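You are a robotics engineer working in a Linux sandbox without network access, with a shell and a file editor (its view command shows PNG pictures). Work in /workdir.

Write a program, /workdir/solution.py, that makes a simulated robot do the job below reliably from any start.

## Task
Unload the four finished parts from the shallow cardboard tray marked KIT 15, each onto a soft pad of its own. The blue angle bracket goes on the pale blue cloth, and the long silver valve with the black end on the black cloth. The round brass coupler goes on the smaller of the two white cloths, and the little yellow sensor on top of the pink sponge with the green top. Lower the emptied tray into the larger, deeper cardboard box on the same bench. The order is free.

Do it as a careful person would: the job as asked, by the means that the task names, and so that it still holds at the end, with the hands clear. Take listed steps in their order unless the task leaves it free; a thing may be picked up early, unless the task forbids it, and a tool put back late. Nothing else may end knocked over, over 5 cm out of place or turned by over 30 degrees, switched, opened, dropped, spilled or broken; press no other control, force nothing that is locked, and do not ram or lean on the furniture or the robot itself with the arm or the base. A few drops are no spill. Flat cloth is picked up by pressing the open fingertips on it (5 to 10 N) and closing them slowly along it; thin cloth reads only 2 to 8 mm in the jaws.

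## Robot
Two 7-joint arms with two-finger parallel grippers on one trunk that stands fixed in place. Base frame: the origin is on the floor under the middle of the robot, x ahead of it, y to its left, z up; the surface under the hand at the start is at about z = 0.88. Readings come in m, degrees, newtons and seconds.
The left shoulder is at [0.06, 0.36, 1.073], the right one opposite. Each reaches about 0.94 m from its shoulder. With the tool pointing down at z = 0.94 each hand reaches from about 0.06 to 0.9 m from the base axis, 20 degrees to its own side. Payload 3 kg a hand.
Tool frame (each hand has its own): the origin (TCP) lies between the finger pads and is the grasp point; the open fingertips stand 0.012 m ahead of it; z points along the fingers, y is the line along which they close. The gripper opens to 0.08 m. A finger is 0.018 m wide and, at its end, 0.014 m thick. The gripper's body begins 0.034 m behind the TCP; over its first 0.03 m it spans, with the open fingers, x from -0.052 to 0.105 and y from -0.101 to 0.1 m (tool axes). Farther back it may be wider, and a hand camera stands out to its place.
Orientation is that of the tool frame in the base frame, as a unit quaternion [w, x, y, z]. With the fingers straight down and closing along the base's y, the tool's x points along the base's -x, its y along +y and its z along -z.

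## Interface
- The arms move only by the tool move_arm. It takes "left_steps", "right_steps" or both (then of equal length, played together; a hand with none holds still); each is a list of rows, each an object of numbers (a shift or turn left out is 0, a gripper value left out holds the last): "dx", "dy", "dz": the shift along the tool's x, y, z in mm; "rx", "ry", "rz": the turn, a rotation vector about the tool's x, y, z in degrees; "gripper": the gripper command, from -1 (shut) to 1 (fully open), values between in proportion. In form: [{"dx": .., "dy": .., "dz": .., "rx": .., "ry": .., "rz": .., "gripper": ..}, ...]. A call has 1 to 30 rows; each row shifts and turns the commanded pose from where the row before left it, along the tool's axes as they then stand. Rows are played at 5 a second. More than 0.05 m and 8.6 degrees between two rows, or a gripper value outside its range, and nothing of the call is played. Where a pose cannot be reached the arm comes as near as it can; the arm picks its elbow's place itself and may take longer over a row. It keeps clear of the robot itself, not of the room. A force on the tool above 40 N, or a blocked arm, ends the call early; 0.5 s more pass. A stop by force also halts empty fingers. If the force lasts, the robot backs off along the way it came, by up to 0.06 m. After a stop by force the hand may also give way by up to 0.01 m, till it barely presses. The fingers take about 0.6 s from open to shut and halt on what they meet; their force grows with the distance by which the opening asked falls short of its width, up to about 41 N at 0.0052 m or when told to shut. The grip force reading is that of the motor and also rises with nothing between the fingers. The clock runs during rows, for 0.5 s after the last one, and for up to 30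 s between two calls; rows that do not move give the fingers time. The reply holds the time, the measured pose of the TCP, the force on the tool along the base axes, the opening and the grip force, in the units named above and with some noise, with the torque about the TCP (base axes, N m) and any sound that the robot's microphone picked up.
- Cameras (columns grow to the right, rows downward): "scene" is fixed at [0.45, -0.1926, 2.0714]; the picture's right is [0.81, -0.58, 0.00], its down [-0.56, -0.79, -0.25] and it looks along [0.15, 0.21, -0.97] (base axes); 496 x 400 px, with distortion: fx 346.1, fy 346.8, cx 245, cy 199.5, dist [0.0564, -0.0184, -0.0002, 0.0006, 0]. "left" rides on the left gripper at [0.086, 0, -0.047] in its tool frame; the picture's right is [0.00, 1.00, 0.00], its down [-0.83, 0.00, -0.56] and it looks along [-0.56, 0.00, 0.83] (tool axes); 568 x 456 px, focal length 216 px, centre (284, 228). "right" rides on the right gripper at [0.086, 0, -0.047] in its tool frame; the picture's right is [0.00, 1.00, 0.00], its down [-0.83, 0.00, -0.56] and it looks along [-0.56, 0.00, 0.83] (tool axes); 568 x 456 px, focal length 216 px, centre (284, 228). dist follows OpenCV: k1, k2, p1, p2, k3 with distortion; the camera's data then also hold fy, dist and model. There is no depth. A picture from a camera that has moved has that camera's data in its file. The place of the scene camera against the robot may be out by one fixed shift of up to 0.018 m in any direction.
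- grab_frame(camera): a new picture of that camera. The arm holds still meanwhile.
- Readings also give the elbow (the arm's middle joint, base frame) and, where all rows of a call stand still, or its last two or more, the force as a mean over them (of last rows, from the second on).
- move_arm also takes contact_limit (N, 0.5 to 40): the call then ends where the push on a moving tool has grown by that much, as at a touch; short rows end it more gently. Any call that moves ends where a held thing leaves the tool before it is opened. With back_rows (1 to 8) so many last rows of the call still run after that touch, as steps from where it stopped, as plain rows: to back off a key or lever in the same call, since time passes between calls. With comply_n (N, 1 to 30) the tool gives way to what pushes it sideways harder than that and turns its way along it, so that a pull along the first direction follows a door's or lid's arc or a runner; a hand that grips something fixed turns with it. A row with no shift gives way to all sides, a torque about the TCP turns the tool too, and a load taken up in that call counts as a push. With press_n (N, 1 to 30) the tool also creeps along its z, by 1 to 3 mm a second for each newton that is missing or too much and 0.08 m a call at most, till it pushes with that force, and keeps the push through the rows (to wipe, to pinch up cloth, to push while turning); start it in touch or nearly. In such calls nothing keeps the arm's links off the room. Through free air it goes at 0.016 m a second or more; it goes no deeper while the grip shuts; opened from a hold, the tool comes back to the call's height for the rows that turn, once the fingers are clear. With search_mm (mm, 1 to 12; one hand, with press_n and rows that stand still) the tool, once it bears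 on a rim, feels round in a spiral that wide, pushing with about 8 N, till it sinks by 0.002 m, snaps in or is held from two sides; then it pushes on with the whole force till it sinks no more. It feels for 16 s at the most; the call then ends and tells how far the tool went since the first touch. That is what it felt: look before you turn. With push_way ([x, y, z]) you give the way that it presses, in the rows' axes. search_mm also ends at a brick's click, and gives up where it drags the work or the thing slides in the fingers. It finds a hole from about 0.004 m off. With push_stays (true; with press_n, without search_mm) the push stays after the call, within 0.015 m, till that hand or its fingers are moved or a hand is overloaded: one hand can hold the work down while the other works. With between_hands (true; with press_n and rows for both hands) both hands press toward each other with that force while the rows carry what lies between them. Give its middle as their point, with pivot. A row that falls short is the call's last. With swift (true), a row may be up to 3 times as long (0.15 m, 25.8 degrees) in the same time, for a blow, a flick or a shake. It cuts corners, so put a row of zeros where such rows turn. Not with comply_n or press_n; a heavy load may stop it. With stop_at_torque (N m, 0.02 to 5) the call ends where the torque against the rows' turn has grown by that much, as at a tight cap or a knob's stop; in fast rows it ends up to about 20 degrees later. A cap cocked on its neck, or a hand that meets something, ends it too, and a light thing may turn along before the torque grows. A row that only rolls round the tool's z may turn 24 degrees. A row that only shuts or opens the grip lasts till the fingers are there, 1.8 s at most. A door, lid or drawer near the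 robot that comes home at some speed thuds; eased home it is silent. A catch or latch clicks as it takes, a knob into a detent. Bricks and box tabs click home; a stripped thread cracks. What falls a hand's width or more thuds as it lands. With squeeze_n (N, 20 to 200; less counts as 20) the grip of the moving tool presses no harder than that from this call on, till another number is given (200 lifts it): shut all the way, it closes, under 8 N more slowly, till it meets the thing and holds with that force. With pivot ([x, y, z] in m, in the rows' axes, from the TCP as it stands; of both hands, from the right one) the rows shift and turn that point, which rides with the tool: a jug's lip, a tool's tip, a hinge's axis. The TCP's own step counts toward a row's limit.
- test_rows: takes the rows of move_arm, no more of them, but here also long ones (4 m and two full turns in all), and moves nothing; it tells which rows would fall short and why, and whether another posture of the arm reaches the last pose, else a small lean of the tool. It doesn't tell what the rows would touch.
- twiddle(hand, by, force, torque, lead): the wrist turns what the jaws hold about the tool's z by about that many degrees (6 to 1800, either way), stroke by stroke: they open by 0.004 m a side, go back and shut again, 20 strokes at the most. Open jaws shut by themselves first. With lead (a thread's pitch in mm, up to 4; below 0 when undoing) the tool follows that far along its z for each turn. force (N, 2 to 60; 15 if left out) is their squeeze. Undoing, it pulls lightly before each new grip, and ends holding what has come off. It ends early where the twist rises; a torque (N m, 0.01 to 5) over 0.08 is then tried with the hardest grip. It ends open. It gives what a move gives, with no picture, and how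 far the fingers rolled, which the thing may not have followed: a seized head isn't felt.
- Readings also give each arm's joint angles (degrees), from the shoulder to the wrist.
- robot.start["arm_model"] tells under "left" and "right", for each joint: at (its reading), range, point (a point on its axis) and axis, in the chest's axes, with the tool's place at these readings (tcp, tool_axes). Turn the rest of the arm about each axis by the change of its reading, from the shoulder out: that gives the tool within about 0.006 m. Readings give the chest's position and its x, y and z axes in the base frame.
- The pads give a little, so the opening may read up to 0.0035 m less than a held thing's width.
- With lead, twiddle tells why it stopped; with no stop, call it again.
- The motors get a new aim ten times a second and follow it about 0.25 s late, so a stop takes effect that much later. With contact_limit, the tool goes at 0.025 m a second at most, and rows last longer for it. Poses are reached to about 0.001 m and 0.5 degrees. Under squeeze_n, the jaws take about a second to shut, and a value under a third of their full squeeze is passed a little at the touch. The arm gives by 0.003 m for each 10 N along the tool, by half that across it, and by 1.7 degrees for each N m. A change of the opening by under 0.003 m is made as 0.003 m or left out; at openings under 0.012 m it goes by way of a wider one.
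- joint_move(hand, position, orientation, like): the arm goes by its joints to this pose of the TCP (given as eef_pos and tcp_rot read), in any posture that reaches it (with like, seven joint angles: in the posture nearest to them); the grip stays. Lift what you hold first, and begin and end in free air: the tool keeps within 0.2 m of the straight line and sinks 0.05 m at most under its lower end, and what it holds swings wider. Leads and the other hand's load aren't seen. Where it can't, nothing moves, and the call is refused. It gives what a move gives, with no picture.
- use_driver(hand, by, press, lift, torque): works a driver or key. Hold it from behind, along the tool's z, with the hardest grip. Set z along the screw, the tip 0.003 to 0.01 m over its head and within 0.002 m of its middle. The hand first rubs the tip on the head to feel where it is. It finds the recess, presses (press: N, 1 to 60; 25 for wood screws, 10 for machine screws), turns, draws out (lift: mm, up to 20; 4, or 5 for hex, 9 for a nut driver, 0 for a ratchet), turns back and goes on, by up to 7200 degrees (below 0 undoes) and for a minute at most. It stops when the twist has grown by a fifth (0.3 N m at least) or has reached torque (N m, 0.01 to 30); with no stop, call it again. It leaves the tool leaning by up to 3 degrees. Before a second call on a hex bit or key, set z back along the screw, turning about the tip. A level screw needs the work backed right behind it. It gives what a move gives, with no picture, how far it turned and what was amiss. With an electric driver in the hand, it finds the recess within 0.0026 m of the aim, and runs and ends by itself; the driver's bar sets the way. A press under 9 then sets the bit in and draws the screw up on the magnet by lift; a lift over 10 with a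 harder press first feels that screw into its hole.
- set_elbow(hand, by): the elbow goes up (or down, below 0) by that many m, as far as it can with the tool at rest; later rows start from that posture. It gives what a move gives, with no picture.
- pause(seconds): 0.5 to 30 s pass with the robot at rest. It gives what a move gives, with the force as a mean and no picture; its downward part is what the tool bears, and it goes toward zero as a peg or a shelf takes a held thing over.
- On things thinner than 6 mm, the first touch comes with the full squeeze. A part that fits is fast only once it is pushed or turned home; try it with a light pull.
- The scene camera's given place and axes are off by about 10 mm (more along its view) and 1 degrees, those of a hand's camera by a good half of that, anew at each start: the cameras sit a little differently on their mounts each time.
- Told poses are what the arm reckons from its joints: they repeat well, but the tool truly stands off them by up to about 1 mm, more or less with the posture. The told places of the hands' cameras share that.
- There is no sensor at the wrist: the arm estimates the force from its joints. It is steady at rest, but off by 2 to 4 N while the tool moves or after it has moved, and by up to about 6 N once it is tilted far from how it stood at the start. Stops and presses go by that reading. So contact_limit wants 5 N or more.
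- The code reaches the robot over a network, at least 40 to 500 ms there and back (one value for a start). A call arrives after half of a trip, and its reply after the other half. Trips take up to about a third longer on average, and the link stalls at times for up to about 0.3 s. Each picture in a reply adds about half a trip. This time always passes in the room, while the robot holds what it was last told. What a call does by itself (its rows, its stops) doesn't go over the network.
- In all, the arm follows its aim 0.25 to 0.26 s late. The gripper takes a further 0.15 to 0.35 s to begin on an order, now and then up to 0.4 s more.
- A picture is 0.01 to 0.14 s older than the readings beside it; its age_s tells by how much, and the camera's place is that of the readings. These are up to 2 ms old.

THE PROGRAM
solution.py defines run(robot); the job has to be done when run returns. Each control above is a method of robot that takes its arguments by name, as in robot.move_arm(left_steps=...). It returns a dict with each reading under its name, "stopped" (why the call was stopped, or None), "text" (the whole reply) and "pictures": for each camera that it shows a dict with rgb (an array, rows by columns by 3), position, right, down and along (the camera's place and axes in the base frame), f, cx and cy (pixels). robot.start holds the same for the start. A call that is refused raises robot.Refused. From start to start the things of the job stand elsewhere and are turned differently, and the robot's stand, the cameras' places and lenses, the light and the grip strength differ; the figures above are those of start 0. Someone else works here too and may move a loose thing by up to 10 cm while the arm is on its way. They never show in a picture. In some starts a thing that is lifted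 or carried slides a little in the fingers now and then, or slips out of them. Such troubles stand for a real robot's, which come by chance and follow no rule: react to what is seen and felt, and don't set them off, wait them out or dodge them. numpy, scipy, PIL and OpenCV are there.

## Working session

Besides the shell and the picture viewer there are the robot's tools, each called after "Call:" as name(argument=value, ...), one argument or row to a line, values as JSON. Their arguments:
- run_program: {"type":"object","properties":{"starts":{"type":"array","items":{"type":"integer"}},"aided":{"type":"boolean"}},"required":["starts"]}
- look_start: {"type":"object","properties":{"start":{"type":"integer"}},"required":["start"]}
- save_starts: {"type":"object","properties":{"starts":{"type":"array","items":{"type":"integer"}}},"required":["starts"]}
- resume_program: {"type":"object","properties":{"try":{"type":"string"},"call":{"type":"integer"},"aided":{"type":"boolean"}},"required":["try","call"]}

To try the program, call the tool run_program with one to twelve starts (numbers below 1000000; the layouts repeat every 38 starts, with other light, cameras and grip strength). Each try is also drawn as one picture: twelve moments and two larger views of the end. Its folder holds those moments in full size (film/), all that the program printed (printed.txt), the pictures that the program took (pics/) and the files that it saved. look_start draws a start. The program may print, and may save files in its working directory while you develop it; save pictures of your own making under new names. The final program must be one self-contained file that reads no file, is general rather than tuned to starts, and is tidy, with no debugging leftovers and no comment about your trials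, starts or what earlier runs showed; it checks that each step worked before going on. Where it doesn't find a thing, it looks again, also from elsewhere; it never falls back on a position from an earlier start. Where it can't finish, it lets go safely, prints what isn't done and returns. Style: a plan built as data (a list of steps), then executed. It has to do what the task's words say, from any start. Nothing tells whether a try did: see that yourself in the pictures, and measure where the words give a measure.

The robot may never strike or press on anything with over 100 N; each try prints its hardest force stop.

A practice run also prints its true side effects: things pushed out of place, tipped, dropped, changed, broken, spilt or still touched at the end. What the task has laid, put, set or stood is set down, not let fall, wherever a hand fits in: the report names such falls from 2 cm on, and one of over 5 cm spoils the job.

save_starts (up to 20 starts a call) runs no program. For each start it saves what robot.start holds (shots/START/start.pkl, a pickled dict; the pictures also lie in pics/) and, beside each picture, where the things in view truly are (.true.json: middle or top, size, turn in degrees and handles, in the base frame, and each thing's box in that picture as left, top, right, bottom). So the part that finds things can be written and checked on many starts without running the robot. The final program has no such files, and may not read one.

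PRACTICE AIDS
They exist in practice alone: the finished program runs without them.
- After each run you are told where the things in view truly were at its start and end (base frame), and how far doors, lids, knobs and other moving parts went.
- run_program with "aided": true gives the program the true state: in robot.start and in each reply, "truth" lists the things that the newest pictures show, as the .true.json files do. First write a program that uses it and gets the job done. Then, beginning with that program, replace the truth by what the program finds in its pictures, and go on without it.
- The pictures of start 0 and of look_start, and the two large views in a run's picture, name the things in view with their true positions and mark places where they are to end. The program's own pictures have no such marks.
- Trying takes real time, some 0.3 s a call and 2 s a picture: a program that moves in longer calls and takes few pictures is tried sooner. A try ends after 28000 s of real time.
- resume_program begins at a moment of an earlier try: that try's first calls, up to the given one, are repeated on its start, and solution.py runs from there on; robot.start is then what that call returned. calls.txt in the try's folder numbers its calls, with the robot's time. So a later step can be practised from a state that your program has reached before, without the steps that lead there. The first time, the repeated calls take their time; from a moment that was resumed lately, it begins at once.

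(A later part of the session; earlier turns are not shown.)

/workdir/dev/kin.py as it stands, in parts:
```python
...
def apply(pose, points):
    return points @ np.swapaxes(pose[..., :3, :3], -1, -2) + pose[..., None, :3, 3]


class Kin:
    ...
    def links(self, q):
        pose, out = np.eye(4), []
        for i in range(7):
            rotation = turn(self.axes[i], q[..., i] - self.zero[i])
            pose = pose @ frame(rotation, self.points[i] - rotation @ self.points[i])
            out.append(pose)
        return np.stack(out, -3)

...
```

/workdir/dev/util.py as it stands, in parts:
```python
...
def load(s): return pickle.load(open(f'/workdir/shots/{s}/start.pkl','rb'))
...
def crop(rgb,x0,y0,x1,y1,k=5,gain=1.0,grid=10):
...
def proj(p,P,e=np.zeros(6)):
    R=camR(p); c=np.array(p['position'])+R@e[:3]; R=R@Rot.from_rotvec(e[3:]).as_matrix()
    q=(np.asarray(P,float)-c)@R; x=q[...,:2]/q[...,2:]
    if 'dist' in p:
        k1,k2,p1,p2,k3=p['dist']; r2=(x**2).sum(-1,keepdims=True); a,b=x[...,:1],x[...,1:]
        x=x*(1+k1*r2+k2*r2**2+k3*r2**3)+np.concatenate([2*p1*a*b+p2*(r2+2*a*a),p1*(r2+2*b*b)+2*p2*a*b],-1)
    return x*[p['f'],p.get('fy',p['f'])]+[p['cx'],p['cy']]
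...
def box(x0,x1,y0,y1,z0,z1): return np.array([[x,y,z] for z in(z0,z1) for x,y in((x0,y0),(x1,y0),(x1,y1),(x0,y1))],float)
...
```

View /workdir/tmp/a.png

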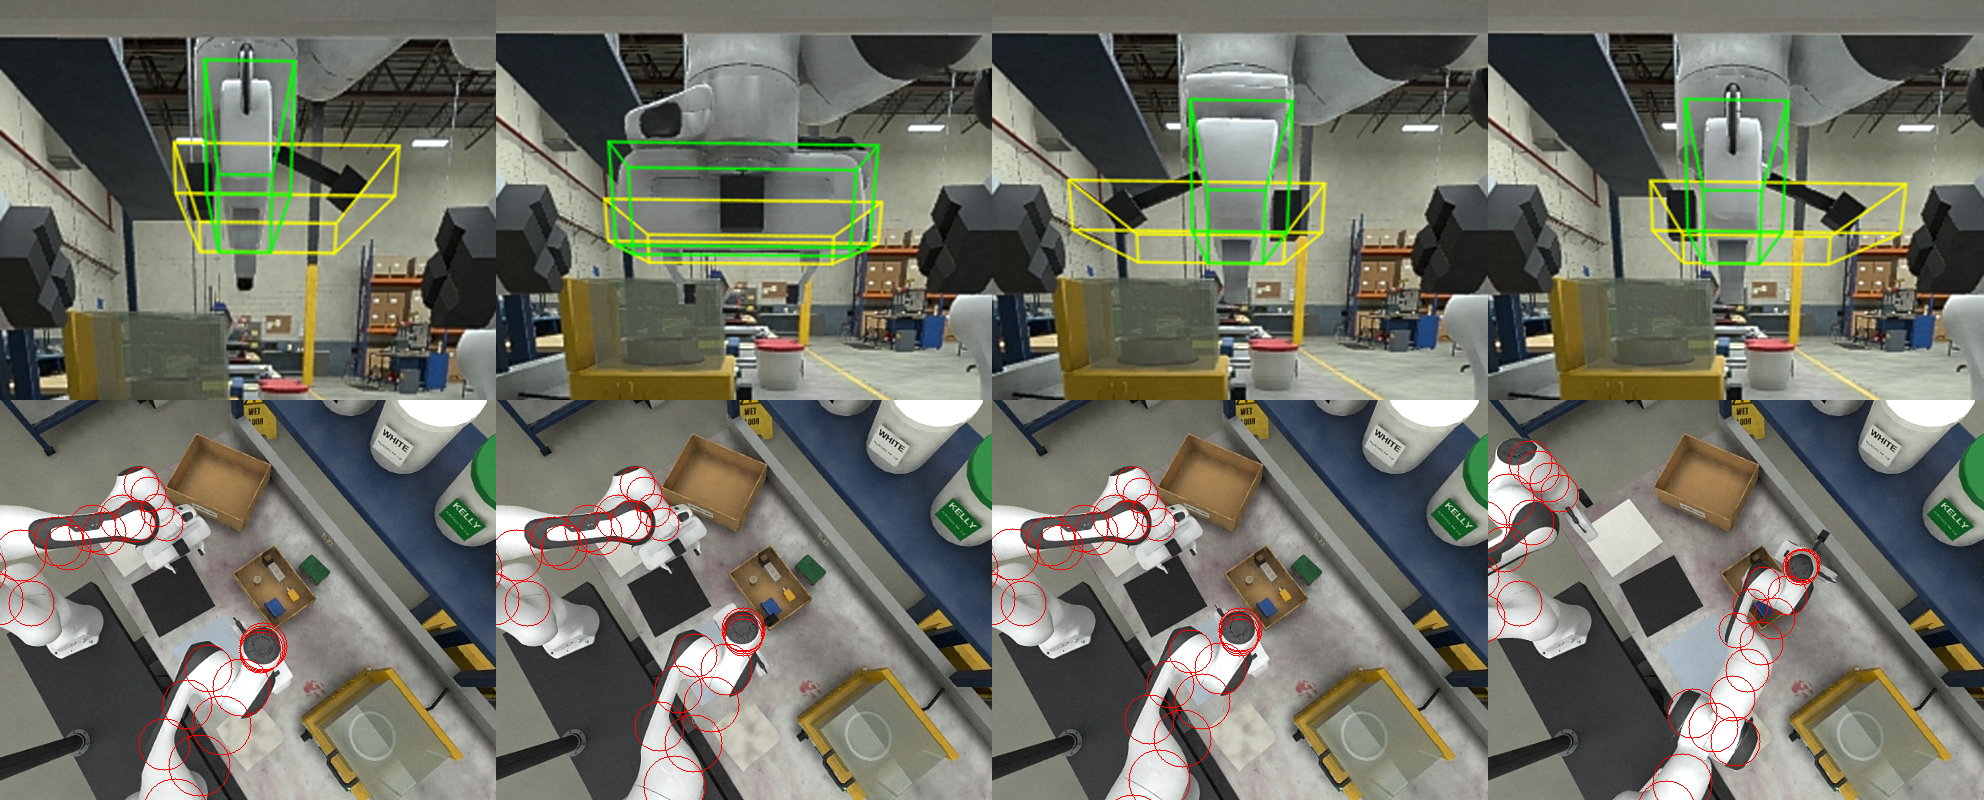

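```bash
cd /workdir; cat > dev/ov5.py <<'E'
import sys; sys.path.insert(0,'/workdir/dev')
from util import *
from kin import *
E=pickle.load(open('/workdir/tmp/E.pkl','rb'))
def spheres(k):
    P,A=k.points,k.axes; s=1 if k.side=='right' else -1
    up=np.sign(A[6]@(P[6]-k.tool[:3,3]))*A[6]; out=[]
    for t in(0,.33,.66): out.append((1,P[1]+t*(P[2]-P[1]),.07))
    for o in(-.06,0,.06): out.append((2,P[3]+o*A[3],.06))
    for t in(.2,.4): out.append((4,P[4]*t+(1-t)*P[3],.06))
    for t in(.6,.8,1): out.append((4,P[4]*t+(1-t)*P[3]+s*.075*A[5],.05))
    for o in (0.02,-.035): out.append((5,P[5]+s*o*A[5],.052))
    T=k.tool[:3,3]
    for z in(.125,.245): out.append((5,T+up*z,.048))
    return out
ims=[]
for s in (9,5,2,6,15,22):
    st=load(s); p=st['pictures']['scene']; e=E[s,'scene']
    im=crop(p['rgb'],0,100,496,400,2,1.2,0)
    for h in('left','right'):
        K=Kin(st,h); lk=K.links(K.zero)
        for j,x,rad in spheres(K):
            X=apply(lk[j],x[None])[0]; d=(X-p['position'])@p['along']
            cv2.circle(im,tuple(((proj(p,X,e)-[0,100])*2).astype(int)),int(2*rad*p['f']/d),(0,0,255),1)
    ims.append(cv2.resize(im,None,fx=.75,fy=.75,interpolation=cv2.INTER_AREA))
cv2.imwrite('/workdir/tmp/a.png',np.vstack([np.hstack(ims[i:i+2]) for i in(0,2)]))
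E
python3 dev/ov5.py
```

```text
(no output)
```

View /workdir/tmp/a.png

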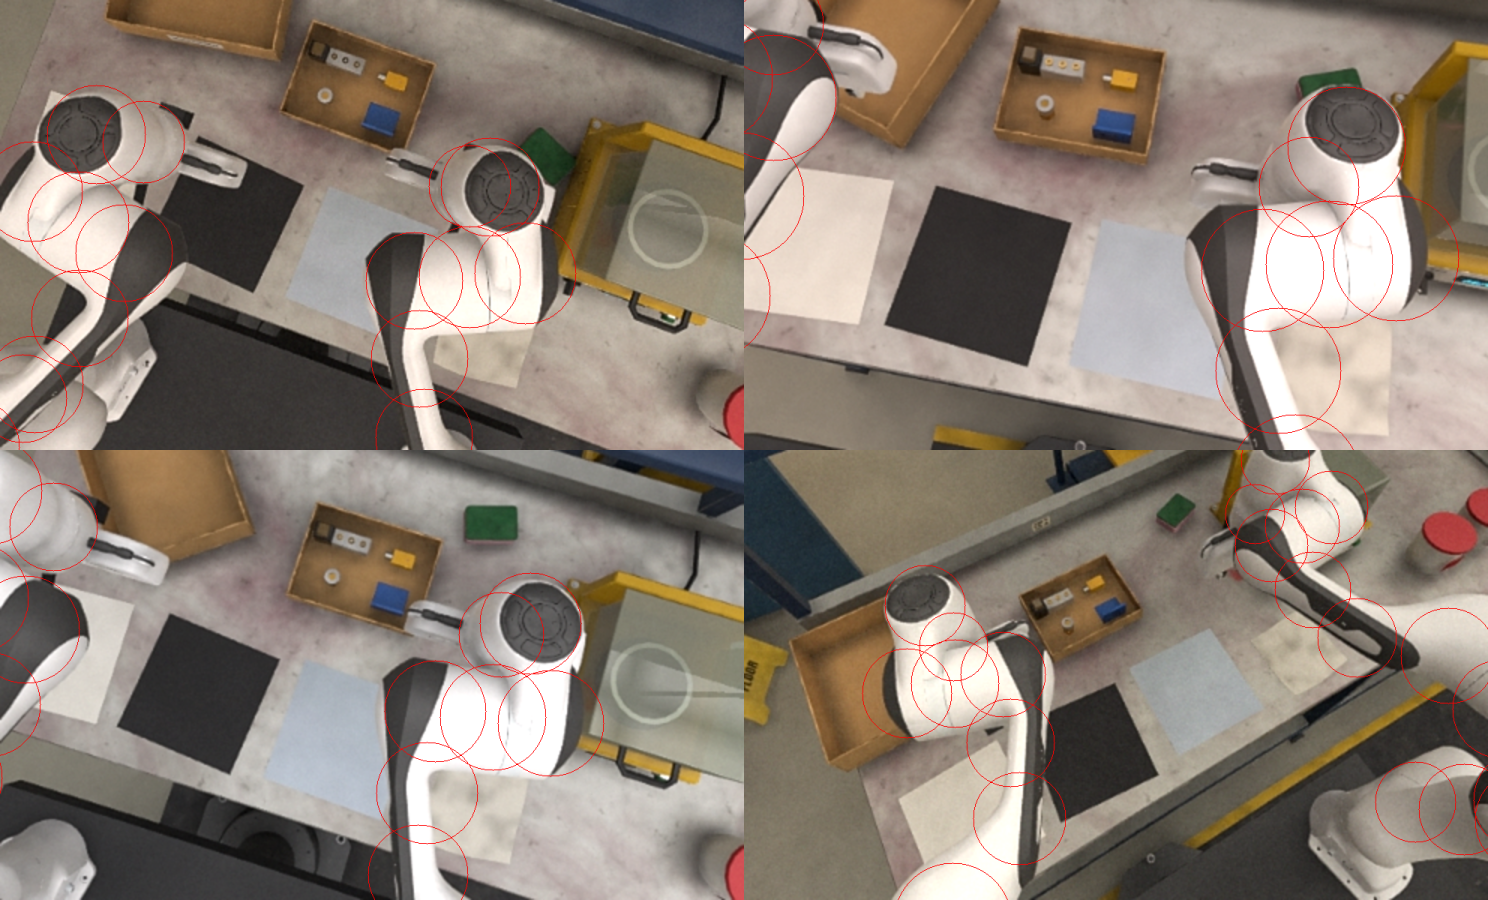

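```bash
cd /workdir
cat > dev/p0.py <<'E'
"""Unload the kit tray onto the soft pads, then lower the tray into the shipping box.

The hand cameras are calibrated on the fingertips, and every thing is located by fitting its shape to
the pictures. Grips, set-downs and routes are chosen with a model of the arms and of what was seen.
Lengths are in metres, angles in radians unless named otherwise, poses are 4 x 4 matrices.
"""
from collections import namedtuple
from itertools import product

import cv2
import numpy as np
from scipy.optimize import least_squares
from scipy.spatial.transform import Rotation

# ---------------------------------------------------------------------------------------- geometry

X, Y, Z = np.eye(3)


def turn(axis, angle):
    """Rotation matrices about one axis, for an angle or an array of angles."""
    x, y, z = axis
    cross = np.array([[0, -z, y], [z, 0, -x], [-y, x, 0]], float)
    angle = np.asarray(angle, float)[..., None, None]
    return np.eye(3) + np.sin(angle) * cross + (1 - np.cos(angle)) * (cross @ cross)


def frame(rotation=np.eye(3), position=(0, 0, 0)):
    rotation, position = np.asarray(rotation, float), np.asarray(position, float)
    pose = np.zeros(np.broadcast_shapes(rotation.shape[:-2], position.shape[:-1]) + (4, 4))
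    pose[..., :3, :3], pose[..., :3, 3], pose[..., 3, 3] = rotation, position, 1
    return pose


def twist(values):
    """The pose given by a shift and a rotation vector."""
    return frame(Rotation.from_rotvec(values[3:]).as_matrix(), values[:3])


def apply(pose, points):
    return points @ np.swapaxes(pose[..., :3, :3], -1, -2) + pose[..., None, :3, 3]


def raised(pose, height):
    return frame(position=(0, 0, height)) @ pose


def unit(vectors):
    return vectors / np.maximum(np.linalg.norm(vectors, axis=-1, keepdims=True), 1e-9)


def gap(pose, other):
    """How far two poses lie apart, as a distance and an angle."""
    between = np.linalg.inv(pose) @ other
    return np.linalg.norm(between[:3, 3]), Rotation.from_matrix(between[:3, :3]).magnitude()


# ------------------------------------------------------------------------------------------ shapes

class Solid:
    """A box, or a round prism standing in that box, of one material. Extents are given in mm."""

    def __init__(self, material, x, y, z, sides=4):
        self.material = material
        low, high = np.array([x, y, z], float).T / 1000
        self.centre, self.half = (low + high) / 2, (high - low) / 2
        angles = (np.arange(sides) + 0.5) * 2 * np.pi / sides
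        ring = np.c_[np.cos(angles), np.sin(angles), 0 * angles] * (np.sqrt(2) if sides == 4 else 1)
        self.corners = self.centre + np.r_[ring - Z, ring + Z] * self.half

    def edges(self):
        """Points along the edges: place, direction, and the normals of the two faces that meet there."""
        foot, top = np.split(self.corners, 2)
        walls = unit(np.cross(np.roll(foot, -1, 0) - foot, Z))
        lines = []
        for i in range(len(foot)):
            after = (i + 1) % len(foot)
            lines += [(foot[i], foot[after], walls[i], -Z), (top[i], top[after], walls[i], Z),
                      (foot[i], top[i], walls[i], walls[i - 1])]
        spacing = max(0.004, self.half.max() / 8)
        rows = []
        for start, end, one, other in lines:
            count = int(np.linalg.norm(end - start) / spacing + 0.5)
            rows += [(start + (end - start) * (k + 1) / (count + 1), unit(end - start), one, other)
                     for k in range(count)]
        return np.array(rows)


class Shape:
    """What a thing looks like (solids), what it blocks (blocks) and the ways it can lie (rests)."""

    def __init__(self, solids, blocks=None, rests=(np.eye(3),), period=360):
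        self.solids, self.blocks, self.rests, self.period = solids, blocks or solids, rests, period
        self.edges = [solid.edges() for solid in solids]
        self.corners = np.concatenate([solid.corners for solid in solids])
        self.low, self.high = self.corners.min(0), self.corners.max(0)
        self.middle = (self.low + self.high) / 2
        self.radius = np.linalg.norm(self.high - self.low) / 2

    def lying(self, rotation, x, y, floor):
        """The pose, with this rotation, that has the middle over (x, y) and rests on the floor."""
        middle, lowest = rotation @ self.middle, (self.corners @ rotation[2]).min()
        return frame(rotation, (x - middle[0], y - middle[1], floor - lowest))


def slab(material, length, width, height, period=180):
    return Shape([Solid(material, (-length / 2, length / 2), (-width / 2, width / 2), (0, height))], period=period)


def carton(length, width, height, wall=4):
    x, y = length / 2, width / 2
    sheets = [((-x, x), (-y, y), (0, wall)),
              ((-x, x), (-y, wall - y), (0, height)), ((-x, x), (y - wall, y), (0, height)),
              ((-x, wall - x), (-y, y), (0, height)), ((x - wall, x), (-y, y), (0, height))]
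    return Shape([Solid('card', (-x, x), (-y, y), (0, height))], [Solid('card', *s) for s in sheets], period=180)


UPRIGHT, ON_SIDE, ON_OTHER_SIDE, ON_BACK = (turn(X, a * np.pi / 2) for a in (0, 1, -1, 2))
ON_END, ON_OTHER_END = turn(Y, -np.pi / 2), turn(Y, np.pi / 2)

SHAPES = {
    'bracket': Shape([Solid('blue', (-30, 30), (-25, 25), (0, 5)), Solid('blue', (-30, 30), (20, 25), (0, 45))],
                     rests=(UPRIGHT, ON_OTHER_SIDE, ON_END, ON_OTHER_END, turn(X, np.radians(138)))),
    'valve': Shape([Solid('silver', (-52, 18), (-13, 13), (0, 28)), Solid('black', (18, 52), (-15, 15), (0, 38))],
                   [Solid('silver', (-52, 18), (-13, 13), (0, 32)), Solid('black', (18, 52), (-15, 15), (0, 48))],
                   rests=(UPRIGHT, ON_SIDE, ON_OTHER_SIDE)),
    'coupler': Shape([Solid('brass', (-13, 13), (-13, 13), (0, 19), 10),
                      Solid('silver', (-12.5, 12.5), (-12.5, 12.5), (19, 42), 10)],
                     rests=(UPRIGHT, ON_SIDE, ON_BACK)),
    'sensor': Shape([Solid('yellow', (-27, 13), (-13, 13), (0, 22)), Solid('silver', (13, 27), (-5, 5), (6, 16))],
                    rests=(UPRIGHT, ON_SIDE, ON_END)),
    'tray': carton(240, 180, 45),
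    'box': carton(300, 240, 90),
    'blue cloth': slab('pale', 220, 220, 1, 90),
    'black cloth': slab('black', 220, 220, 1, 90),
    'large white cloth': slab('white', 220, 220, 1, 90),
    'small white cloth': slab('white', 157, 157, 2, 90),
    'sponge': Shape([Solid('green', (-45, 45), (-30, 30), (24, 32)), Solid('pink', (-45, 45), (-30, 30), (0, 24))],
                    period=180),
    # The ink mixer carries its hood, handle and dial, and tells where the rail of the bench runs behind it.
    'mixer': Shape([Solid('olive', (-130, 130), (-135, 135), (0, 100)),
                    Solid('olive', (112, 130), (-135, 135), (100, 255))],
                   [Solid('olive', (-130, 130), (-135, 135), (0, 257)),
                    Solid('black', (-170, -130), (-110, 110), (30, 220)),
                    Solid('olive', (130, 150), (-135, 135), (0, 8)),
                    Solid('silver', (320, 360), (-900, 1400), (0, 70))]),
}
BENCH = 0.88
E
cat > dev/p2.py <<'E'


# ------------------------------------------------------------------------------------------ vision

ANY = 9
# Each material as soft ranges (zero, full, full, zero) of the log brightness against the bench, of the
# strength and hue (degrees) of its log colour ratios, and of its cream tint.
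MATERIALS = {
    'card': dict(strength=(0.1, 0.38, 0.8, 1.1), hue=(36, 48, 65, 72)),
    'blue': dict(strength=(0.15, 0.55, ANY, 10), hue=(195, 210, 255, 270)),
    'yellow': dict(strength=(0.45, 0.9, ANY, 10), hue=(58, 66, 86, 96)),
    'brass': dict(strength=(0.3, 0.8, ANY, 10), hue=(42, 52, 76, 86)),
    'olive': dict(strength=(0.12, 0.6, ANY, 10), hue=(64, 71, 95, 110)),
    'green': dict(strength=(0.1, 0.45, ANY, 10), hue=(115, 132, 170, 190)),
    'pink': dict(strength=(0.1, 0.3, ANY, 10), hue=(300, 320, 370, 390)),
    'pale': dict(strength=(0.02, 0.11, 0.2, 0.35), hue=(180, 205, 255, 280), light=(-0.5, -0.1, ANY, 10)),
    'silver': dict(strength=(-2, -1, 0.08, 0.42), light=(-1.0, -0.3, ANY, 10)),
    'black': dict(strength=(-2, -1, 0.3, 0.9), light=(-10, -ANY, -1.1, -0.3)),
    'white': dict(strength=(-2, -1, 0.08, 0.14), cream=(-0.15, 0.4, ANY, 10)),
}
NOMINAL_MOUNT = frame(np.array([[0, -0.8269, -0.5623], [1, 0, 0], [0, -0.5623, 0.8269]]), (0.086, 0, -0.047))
PAD_FACE = dict(x=0.0088, inner=0.0015, outer=0.0085, rear=-0.0095, tip=0.0085)

Marks = namedtuple('Marks', 'points normals targets offsets found')
Sighting = namedtuple('Sighting', 'pose match seen')


def colour_features(rgb):
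    """Log brightness and the log ratios red : green and green : blue."""
    sharp, soft = (np.log(cv2.GaussianBlur(rgb.astype(np.float32), (0, 0), blur) + 4) for blur in (0.6, 1.1))
    return np.dstack([sharp.max(2), soft[..., 0] - soft[..., 1], soft[..., 1] - soft[..., 2]])


def sample(image, pixels):
    flat = pixels.reshape(-1, pixels.shape[-2], 2).astype(np.float32)
    return cv2.remap(image, flat, None, cv2.INTER_LINEAR).reshape(pixels.shape[:-1])


class Camera:
    """What is learnt about one hand camera: how it sits on its mount, and what grey looks like to it."""

    def __init__(self):
        self.offset = np.zeros(6)
        self.grey = np.zeros(3, np.float32)

    def balance(self, views):
        pixels = np.concatenate([view.features[:280:4, ::4].reshape(-1, 3) for view in views])
        pixels = pixels[pixels[:, 0] > np.percentile(pixels[:, 0], 35)]
        for width in (0.25, 0.15, 0.08):
            self.grey = np.median(pixels[np.hypot(*(pixels - self.grey)[:, 1:].T) < width], 0)


class View:
    """One picture of a hand camera."""

    def __init__(self, picture, camera, opening):
        self.camera, self.opening = camera, opening
        self.told = frame(np.array([picture[k] for k in ('right', 'down', 'along')]).T, picture['position'])
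        self.focal, self.centre = picture['f'], np.array([picture['cx'], picture['cy']])
        self.features = colour_features(picture['rgb'])
        self.maps, self.mask = {}, None

    def pose(self, offset=None):
        return self.told @ twist(self.camera.offset if offset is None else offset)

    def tool(self):
        return self.told @ np.linalg.inv(NOMINAL_MOUNT)

    def project(self, points, offset=None):
        """Pixels of base-frame points; those behind the camera land far outside the picture."""
        pose = self.pose(offset)
        local = (points - pose[:3, 3]) @ pose[:3, :3]
        return local[..., :2] / np.maximum(local[..., 2:], 1e-4) * self.focal + self.centre

    def likeness(self, material):
        """How much each pixel looks like the material, from 0 to 1."""
        if material not in self.maps:
            light, red, yellow = np.moveaxis(self.features - self.camera.grey, 2, 0)
            values = dict(light=light, strength=np.hypot(red, yellow), cream=light + 4 * (yellow - red),
                          hue=(np.degrees(np.arctan2(yellow, red)) - 30) % 360 + 30)
            grades = [np.interp(values[k], span, (0, 1, 1, 0)) for k, span in MATERIALS[material].items()]
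            self.maps[material] = np.prod(grades, 0).astype(np.float32)
        return self.maps[material]

    def unobstructed(self):
        """1 where the picture shows the room, 0 where it shows the hand itself."""
        if self.mask is None:
            self.mask = np.ones(self.features.shape[:2], np.float32)
            for solid in hand_outline(self.opening):
                pixels = self.project(apply(self.tool(), solid.corners)).clip(-3000, 3000)
                cv2.fillConvexPoly(self.mask, cv2.convexHull(pixels.astype(np.int32)), 0)
            self.mask = cv2.erode(self.mask, np.ones((7, 7)), borderValue=0)
        return self.mask

    def trace(self, material, points, directions, outward, reach):
        """Search across a model's outline, up to reach pixels, for where the material ends."""
        pixels = self.project(points)
        along = unit(self.project(points + 0.001 * directions) - pixels)
        normals = along[:, ::-1] * (1, -1)
        normals *= np.sign(((self.project(points + 0.001 * outward) - pixels) * normals).sum(1))[:, None]
        steps = np.arange(-reach - 3, reach + 3.1, 0.5)
        lines = pixels[:, None] + steps[:, None] * normals[:, None]
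        profile = np.mean([sample(self.likeness(material), lines + k * along[:, None]) for k in (-1.5, 0, 1.5)], 0)
        kernel = np.array([[1, 2, 3, 3, 3, 2, 0, -2, -3, -3, -3, -2, -1]], np.float32) / 14
        drops, steps = cv2.filter2D(profile, -1, kernel)[:, 6:-6], steps[6:-6]
        best = (drops * (1 - 0.3 * np.abs(steps) / reach)).argmax(1)
        rows, inner = np.arange(len(best)), best.clip(1, len(steps) - 2)
        before, peak, after = (drops[rows, inner + k] for k in (-1, 0, 1))
        offsets = steps[inner] + 0.25 * ((after - before) / np.maximum(2 * peak - before - after, 1e-6)).clip(-2, 2)
        found = (peak > 0.17) & (best == inner)
        return Marks(points, normals, pixels + offsets[:, None] * normals, offsets, found)


def hand_outline(opening):
    """The fingers and the body of a hand as its own camera sees them, in the tool frame."""
    half = opening * 500
    solids = [Solid('hand', (-20, 22), (-100, 100), (-42, -34))]
    for sign in (-1, 1):
        for inner, outer, z in ((-2, 15, (-10, 11)), (6, 21, (-20, -8)), (8, 27, (-34, -18))):
            solids.append(Solid('hand', (-11, 11), sorted((sign * (half + inner), sign * (half + outer))), z))
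    return solids


def crossings(eye, points, pose, solid):
    """Where the sight lines enter a slightly shrunk solid, as a share of the way to the points (inf: nowhere)."""
    start = (eye - pose[:3, 3]) @ pose[:3, :3] - solid.centre
    way = (points - eye) @ pose[:3, :3] + 1e-12
    half = np.maximum(solid.half - 0.001, 0.0003)
    near, far = (-np.sign(way) * half - start) / way, (np.sign(way) * half - start) / way
    return np.where((near.max(1) < far.min(1)) & (far.min(1) > 0), near.max(1), np.inf)


def outline_marks(view, shape, pose, others, reach):
    """Trace the part of a thing's outline that this view can show. Also gives the size of the whole outline."""
    eye, marks, total = view.pose()[:3, 3], [], 0
    for solid, edges in zip(shape.solids, shape.edges):
        points = apply(pose, edges[:, 0])
        directions, one, other = (edges[:, k] @ pose[:3, :3].T for k in (1, 2, 3))
        keep = (((eye - points) * one).sum(1) > 0) != (((eye - points) * other).sum(1) > 0)
        total += keep.sum()
        keep &= sample(view.unobstructed(), view.project(points).clip(-9, 2000)) > 0.99
        if not keep.any():
            continue
        for place, block in [(pose, s) for s in shape.solids if s is not solid] + others:
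            entry = crossings(eye, points, place, block)
            keep &= entry == np.inf if block.material == solid.material else entry > 0.99
        if keep.any():
            marks.append(view.trace(solid.material, points[keep], directions[keep], (one + other)[keep], reach))
    return (Marks(*map(np.concatenate, zip(*marks))) if marks else None), total


def misfit(view, marks, move=np.eye(4), offset=None):
    """Pixel distances between the moved outline and the edges that were found."""
    pixels = view.project(apply(move, marks.points[marks.found]), offset)
    return ((pixels - marks.targets[marks.found]) * marks.normals[marks.found]).sum(1)


def shifted(shape, pose, values):
    """The move by a shift and a rotation vector about the middle of a thing."""
    middle = frame(position=apply(pose, shape.middle[None])[0])
    return middle @ twist(values) @ np.linalg.inv(middle)


ON_PLANE, IN_SPACE = np.eye(6)[[0, 1, 5]], np.eye(6)


def fit(views, shape, pose, others=(), reaches=(9, 5, 3), freedoms=ON_PLANE):
    """Move a thing from a first guess till its outline lies on the edges in the pictures."""
    scale = np.repeat([0.01, 0.01 / shape.radius], 3)
    for reach in reaches:
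        traced = [(view, outline_marks(view, shape, pose, list(others), reach)[0]) for view in views]
        traced = [(view, marks) for view, marks in traced if marks is not None]
        if sum(marks.found.sum() for _, marks in traced) < 8:
            break

        def errors(values):
            move = shifted(shape, pose, values @ freedoms * scale)
            return np.concatenate([misfit(view, marks, move) for view, marks in traced] + [values])

        values = least_squares(errors, np.zeros(len(freedoms)), loss='cauchy', f_scale=reach / 3, max_nfev=8).x
        pose = shifted(shape, pose, values @ freedoms * scale) @ pose
    return judge(views, shape, pose, others)


def judge(views, shape, pose, others=()):
    """The share of the outline in view that lies on edges, and how much of the outline the best view shows."""
    hits = shown = seen = 0
    for view in views:
        marks, total = outline_marks(view, shape, pose, list(others), 4)
        if marks is not None:
            hits += (marks.found * np.exp(-(marks.offsets / 2.5) ** 2)).sum()
            shown += len(marks.found)
            seen = max(seen, len(marks.found) / total)
    return Sighting(pose, hits / (shown + 4), seen)


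def guesses(views, shape, rest, area, floor, count):
    """Likely poses of a thing within an area (x from, x to, y from, y to), by matching its plan view."""
    cell = np.clip(shape.radius / 14, 0.0025, 0.01)
    rim = int(shape.radius * 1.2 / cell) + 4
    xs, ys = (np.arange(low - rim * cell, high + rim * cell, cell) for low, high in np.reshape(area, (2, 2)))
    base = shape.lying(rest, 0, 0, floor)
    layers = []
    for solid in shape.solids:
        corners = apply(base, solid.corners)
        height = 0.85 * corners[:, 2].max() + 0.15 * corners[:, 2].min()
        grid = np.stack(np.broadcast_arrays(xs[None], ys[:, None], height), -1)
        total = weight = 0
        for view in views:
            pixels = view.project(grid).clip(-9, 2000)
            shown = sample(view.unobstructed(), pixels)
            total, weight = total + shown * (sample(view.likeness(solid.material), pixels) - 0.3), weight + shown
        layers.append((corners, total / np.maximum(weight, 1)))
    yaws = np.radians(np.arange(0, shape.period, 15))
    scores = np.zeros((len(yaws), len(ys), len(xs)), np.float32)
    for score, yaw in zip(scores, yaws):
        for corners, layer in layers:
            inside = np.zeros((2 * rim + 1,) * 2, np.float32)
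            plan = (corners @ turn(Z, yaw).T)[:, :2] / cell + rim
            cv2.fillConvexPoly(inside, cv2.convexHull(np.round(plan).astype(np.int32)), 1)
            ring = cv2.dilate(inside, np.ones((7, 7))) - inside
            score += cv2.filter2D(layer, -1, inside / inside.sum() - 0.8 * ring / ring.sum())
    scores, xs, ys = scores[:, rim:-rim, rim:-rim], xs[rim:-rim], ys[rim:-rim]
    poses = []
    for _ in range(count):
        k, row, column = np.unravel_index(scores.argmax(), scores.shape)
        if scores[k, row, column] < 0.12:
            break
        poses.append(shape.lying(turn(Z, yaws[k]) @ rest, xs[column], ys[row], floor))
        like = np.arange(k - 2, k + 3) % len(yaws)
        scores[like, max(row - 6, 0):row + 7, max(column - 6, 0):column + 7] = 0
    return poses


def pad_edges(opening):
    """The tip, outer and rear edges of the black face of both finger pads: points, directions, outward."""
    face, rows = PAD_FACE, []
    for sign, share in product((-1, 1), np.linspace(0.2, 0.8, 5)):
        y = sign * (opening / 2 + face['inner'] + share * (face['outer'] - face['inner']))
        z = face['rear'] + share * (face['tip'] - face['rear'])
        rows += [((face['x'], y, face['tip']), Y, Z), ((face['x'], y, face['rear']), Y, -Z),
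                 ((face['x'], sign * (opening / 2 + face['outer']), z), Z, sign * Y)]
    return np.swapaxes(np.array(rows), 0, 1)


def pad_marks(view, reach):
    points, directions, outward = pad_edges(view.opening)
    tool = view.tool()
    return view.trace('pad', apply(tool, points), directions @ tool[:3, :3].T, outward @ tool[:3, :3].T, reach)


def align_on_pads(camera, views):
    """A first estimate of the camera's shift on its mount, from where its pictures show the finger pads."""
    dark = cv2.GaussianBlur(np.mean([view.likeness('pad') for view in views], 0), (0, 0), 1.5)
    points, _, outward = pad_edges(views[0].opening)
    steps = np.arange(-0.024, 0.0241, 0.001)
    shifts = np.stack(np.meshgrid(steps, steps, 0, indexing='ij'), -1).reshape(-1, 3)
    best = []
    for depth in np.arange(-0.03, 0.0301, 0.002):
        score = 0
        for sign in (-1, 1):
            local = apply(np.linalg.inv(NOMINAL_MOUNT), points + sign * 0.0015 * outward) - (shifts + depth * Z)[:, None]
            score = score - sign * sample(dark, local[..., :2] / local[..., 2:] * views[0].focal + views[0].centre).mean(1)
        best.append((score.max(), *shifts[score.argmax(), :2], depth))
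    camera.offset = np.r_[max(best)[1:], 0, 0, 0]


def calibrate(cameras, views, things, blocks):
    """Refine the cameras' offsets and the things' poses together, on the pads and on the things' outlines."""
    names = list(things)
    for reach in (5, 3, 3):
        pads = [(view, pad_marks(view, reach)) for view in views]
        traced = [(view, name, outline_marks(view, SHAPES[name], things[name], blocks(name), reach)[0])
                  for view in views for name in names]

        def unpack(values):
            offsets = dict(zip(cameras, values[:6 * len(cameras)].reshape(-1, 6) * 0.008))
            moves = values[6 * len(cameras):].reshape(-1, 3) * (0.01, 0.01, 0.1) @ ON_PLANE
            return offsets, {name: shifted(SHAPES[name], things[name], move) for name, move in zip(names, moves)}

        def errors(values):
            offsets, moves = unpack(values)
            return np.concatenate([misfit(view, marks, offset=offsets[view.camera]) for view, marks in pads]
                                  + [misfit(view, marks, moves[name], offsets[view.camera])
                                     for view, name, marks in traced if marks is not None] + [values])

        start = np.r_[np.concatenate([camera.offset for camera in cameras]) / 0.008, np.zeros(3 * len(names))]
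        offsets, moves = unpack(least_squares(errors, start, loss='cauchy', f_scale=reach / 3, max_nfev=10).x)
        for camera in cameras:
            camera.offset = offsets[camera]
        things.update({name: moves[name] @ things[name] for name in names})
    for view in views:
        view.mask = None
E
sed -i "s/^    'white': dict.*/&\n    'pad': dict(light=(-10, -ANY, -1.6, -0.5)),/" dev/p2.py
cat > dev/lib.py <<'E'
import glob
exec(compile(''.join(open(f).read() for f in sorted(glob.glob('/workdir/dev/p[0-9].py'))),'/workdir/tmp/all.py','exec'))
open('/workdir/tmp/all.py','w').write(''.join(open(f).read() for f in sorted(glob.glob('/workdir/dev/p[0-9].py'))))
np.set_printoptions(suppress=True,linewidth=200,precision=3)
E
cat > dev/t1.py <<'E'
import sys; sys.path.insert(0,'/workdir/dev')
import util as U, pickle
from lib import *
L=pickle.load(open('/workdir/runs/003_start0/log.pkl','rb')); e=pickle.load(open('/workdir/tmp/e0.pkl','rb'))[:6]
P=[r['pictures']['right'] for r in L if 'right' in r['pictures']]
cam=Camera(); cam.offset=e; op=[.0801]*len(P); op[9]=.0399; op[10]=0
V=[View(p,cam,o) for p,o in zip(P,op)]
for v in V[::2]: c=Camera(); c.balance([v]); print(c.grey,end=' ')
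cam.balance([V[0],V[9],V[12],V[13]]); print(cam.grey)
import lib
keys=['x','outer','rear','tip']
for reach in(8,5,3,3):
    M=[(v,pad_marks(v,reach)) for v in V]
    def res(z):
        PAD_FACE.update(zip(keys,z)); r=[]
        for v,m in M:
            r.append(misfit(v,m._replace(points=apply(v.tool(),pad_edges(v.opening)[0])))*(3 if v.opening<.07 else 1))
        return np.concatenate(r)
    s=least_squares(res,[PAD_FACE[k] for k in keys],loss='cauchy',x_scale=.001); res(s.x); print(s.x*1000,np.median(abs(s.fun)),len(s.fun))
ims=[]
for i in(9,10,11):
    im=U.crop(P[i]['rgb'],130,270,430,360,3,2,0); m=pad_marks(V[i],3)
    for u,t,f in zip(V[i].project(m.points),m.targets,m.found):
        cv2.circle(im,tuple(((u-[130,270]+.5)*3).astype(int)),1,(0,255,0),-1)
        if f: cv2.circle(im,tuple(((t-[130,270]+.5)*3).astype(int)),1,(0,0,255),-1)
    ims.append(im)
A=np.vstack(ims)
rows=[]
for v,p in((V[2],P[2]),(V[12],P[12])):
    g=lambda *m:(np.dstack([v.likeness(k) for k in m])*(.5+.5*v.unobstructed()[...,None])*255).astype(np.uint8)
    rows.append(np.hstack([g('blue','green','card'),g('pale','olive','brass'),g('silver','white','black')]))
B=cv2.resize(np.vstack(rows),None,fx=.7,fy=.7,interpolation=cv2.INTER_AREA)
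cv2.imwrite('/workdir/tmp/a.png',np.hstack([cv2.resize(A,(int(900*B.shape[0]/810),B.shape[0])),B]))
E
timeout 300 python3 dev/t1.py
```

```text
[4.785 0.03  0.044] [4.4   0.066 0.04 ] [4.659 0.055 0.039] [4.611 0.035 0.043] [4.637 0.035 0.036] [4.709 0.038 0.044] [4.701 0.024 0.045] [4.613 0.031 0.044] [4.41  0.067 0.054] [4.721 0.028 0.044]
[ 8.286  9.074 -8.993  9.414] 0.47617094946816996 400
[ 8.266  9.084 -8.886  9.427] 0.41520508086598795 378
[ 8.214  9.137 -8.818  9.469] 0.36347715467266634 347
[ 8.129  9.184 -8.76   9.54 ] 0.3641187456785783 344
```

View /workdir/tmp/a.png

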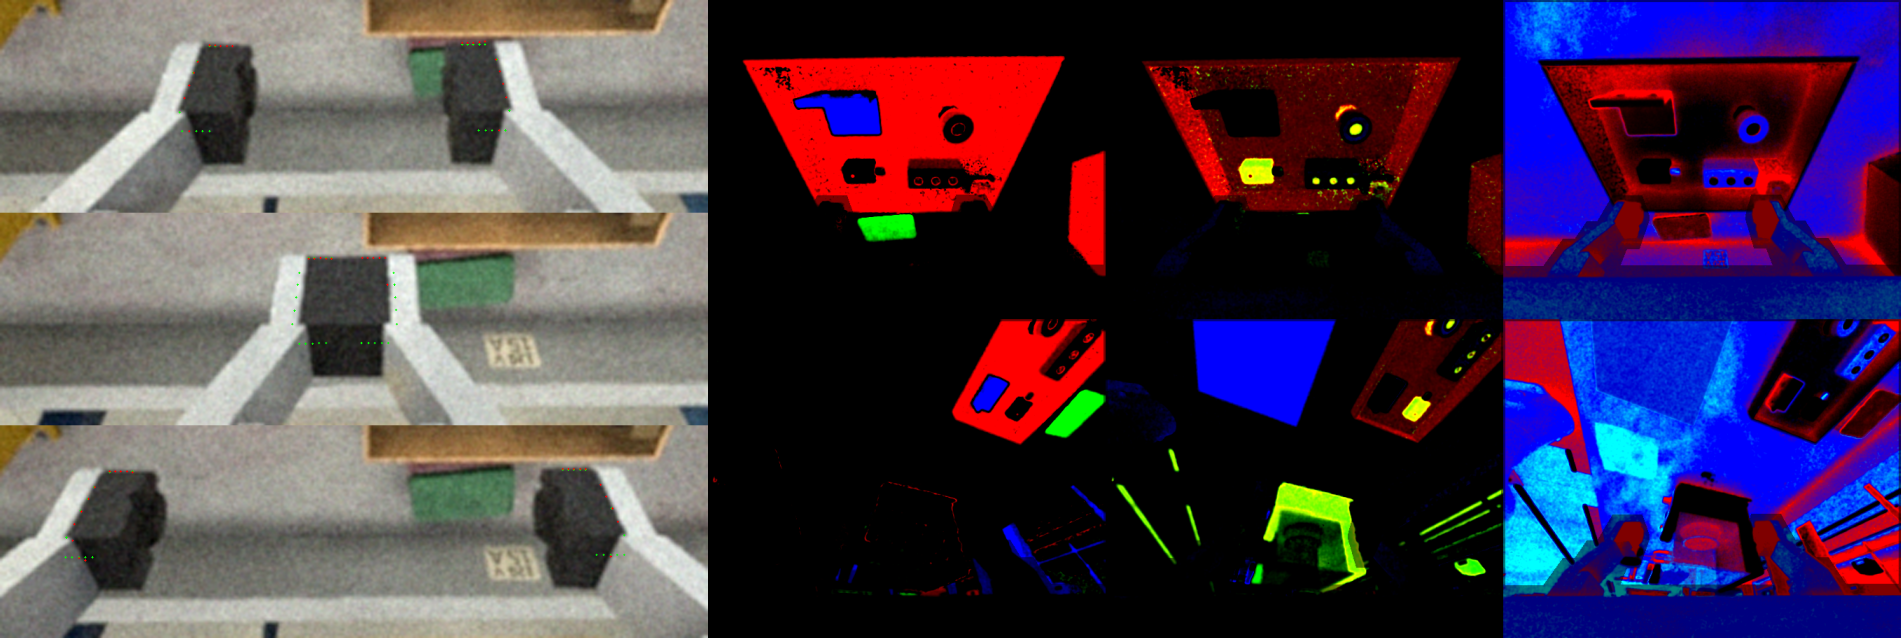

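```bash
cd /workdir; python3 - <<'E'
import re
s=open('dev/p2.py').read()
s=s.replace("""# Each material as soft ranges (zero, full, full, zero) of the log brightness against the bench, of the""","""# Each material as soft ranges (zero, full, full, zero) of its brightness against the bench's, of the""")
s=s.replace("light=(-0.5, -0.1, ANY, 10)","light=(0.6, 0.9, ANY, 10)").replace("light=(-1.0, -0.3, ANY, 10)","light=(0.35, 0.75, ANY, 10)").replace("light=(-10, -ANY, -1.1, -0.3)","light=(-2, -1, 0.3, 0.75)").replace("light=(-10, -ANY, -1.6, -0.5)","light=(-2, -1, 0.1, 0.9)")
s=s.replace("values = dict(light=light, strength","values = dict(light=np.exp(light), strength")
s=s.replace("PAD_FACE = dict(x=0.0088, inner=0.0015, outer=0.0085, rear=-0.0095, tip=0.0085)","PAD_FACE = dict(x=0.0088, inner=0.0015, outer=0.0088, rear=-0.0065, tip=0.009)")
s=s.replace("""        rows += [((face['x'], y, face['tip']), Y, Z), ((face['x'], y, face['rear']), Y, -Z),
                 ((face['x'], sign * (opening / 2 + face['outer']), z), Z, sign * Y)]""","""        rows += [((face['x'], y, face['tip']), Y, Z), ((face['x'], sign * (opening / 2 + face['outer']), z), Z, sign * Y)]""")
s=s.replace("The tip, outer and rear edges","The tip and outer edges")
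open('dev/p2.py','w').write(s)
E
cat > dev/t1.py <<'E'
import sys; sys.path.insert(0,'/workdir/dev')
import util as U, pickle,time
from lib import *
L=pickle.load(open('/workdir/runs/003_start0/log.pkl','rb')); e=pickle.load(open('/workdir/tmp/e0.pkl','rb'))[:6]
P=[r['pictures']['right'] for r in L if 'right' in r['pictures']]
cam=Camera(); cam.offset=e; del P[9:11]
V=[View(p,cam,.0801) for p in P]
cam.balance([V[0],V[9],V[10],V[11]])
keys=['outer','tip']
for reach in(5,3,3):
    M=[(v,pad_marks(v,reach)) for v in V]
    def res(z):
        PAD_FACE.update(zip(keys,z)); return np.concatenate([misfit(v,m._replace(points=apply(v.tool(),pad_edges(v.opening)[0]))) for v,m in M])
    s=least_squares(res,[PAD_FACE[k] for k in keys],loss='cauchy',x_scale=.001); res(s.x); print(s.x*1000,np.median(abs(s.fun)),len(s.fun))
k=np.array([1e3]*3+[57.3]*3)
align_on_pads(cam,V[:3]); print(cam.offset*k,e*k)
O=[];ims=[]
for s in range(28):
    d=U.load(s)
    for h in('left','right'):
        c=Camera(); v=View(d['pictures'][h],c,d[h+'_opening']); c.balance([v]); align_on_pads(c,[v]); calibrate([c],[v],{},None); O.append(c.offset*k)
        im=U.crop(d['pictures'][h]['rgb'],100,260,480,400,1,1.5,0); m=pad_marks(v,3)
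        for u,f in zip(v.project(m.points),m.found): cv2.circle(im,tuple((u-[100,260]+.5).astype(int)),1,(0,255,0) if f else (0,0,255),-1)
        ims.append(im)
O=np.array(O); print(O.mean(0),O.std(0),abs(O).max(0))
cv2.imwrite('/workdir/tmp/a.png',np.vstack([np.hstack(ims[i:i+5]) for i in range(0,55,5)]))
E
time timeout 300 python3 dev/t1.py
```

```text
[9.115 9.281] 0.23122134861937949 261
[9.115 9.274] 0.23479176973678353 262
[9.116 9.274] 0.2319446436155828 262
[  3.   4. -12.   0.   0.   0.] [  4.349   3.868 -11.704  -0.04   -0.352   0.375]
[ 1.16   1.457  0.196  0.006  0.007 -0.015] [4.515 3.945 8.785 0.019 0.062 0.354] [15.249  9.253 27.763  0.038  0.109  0.86 ]
real	0m8.797s
user	0m8.454s
sys	0m0.315s
```

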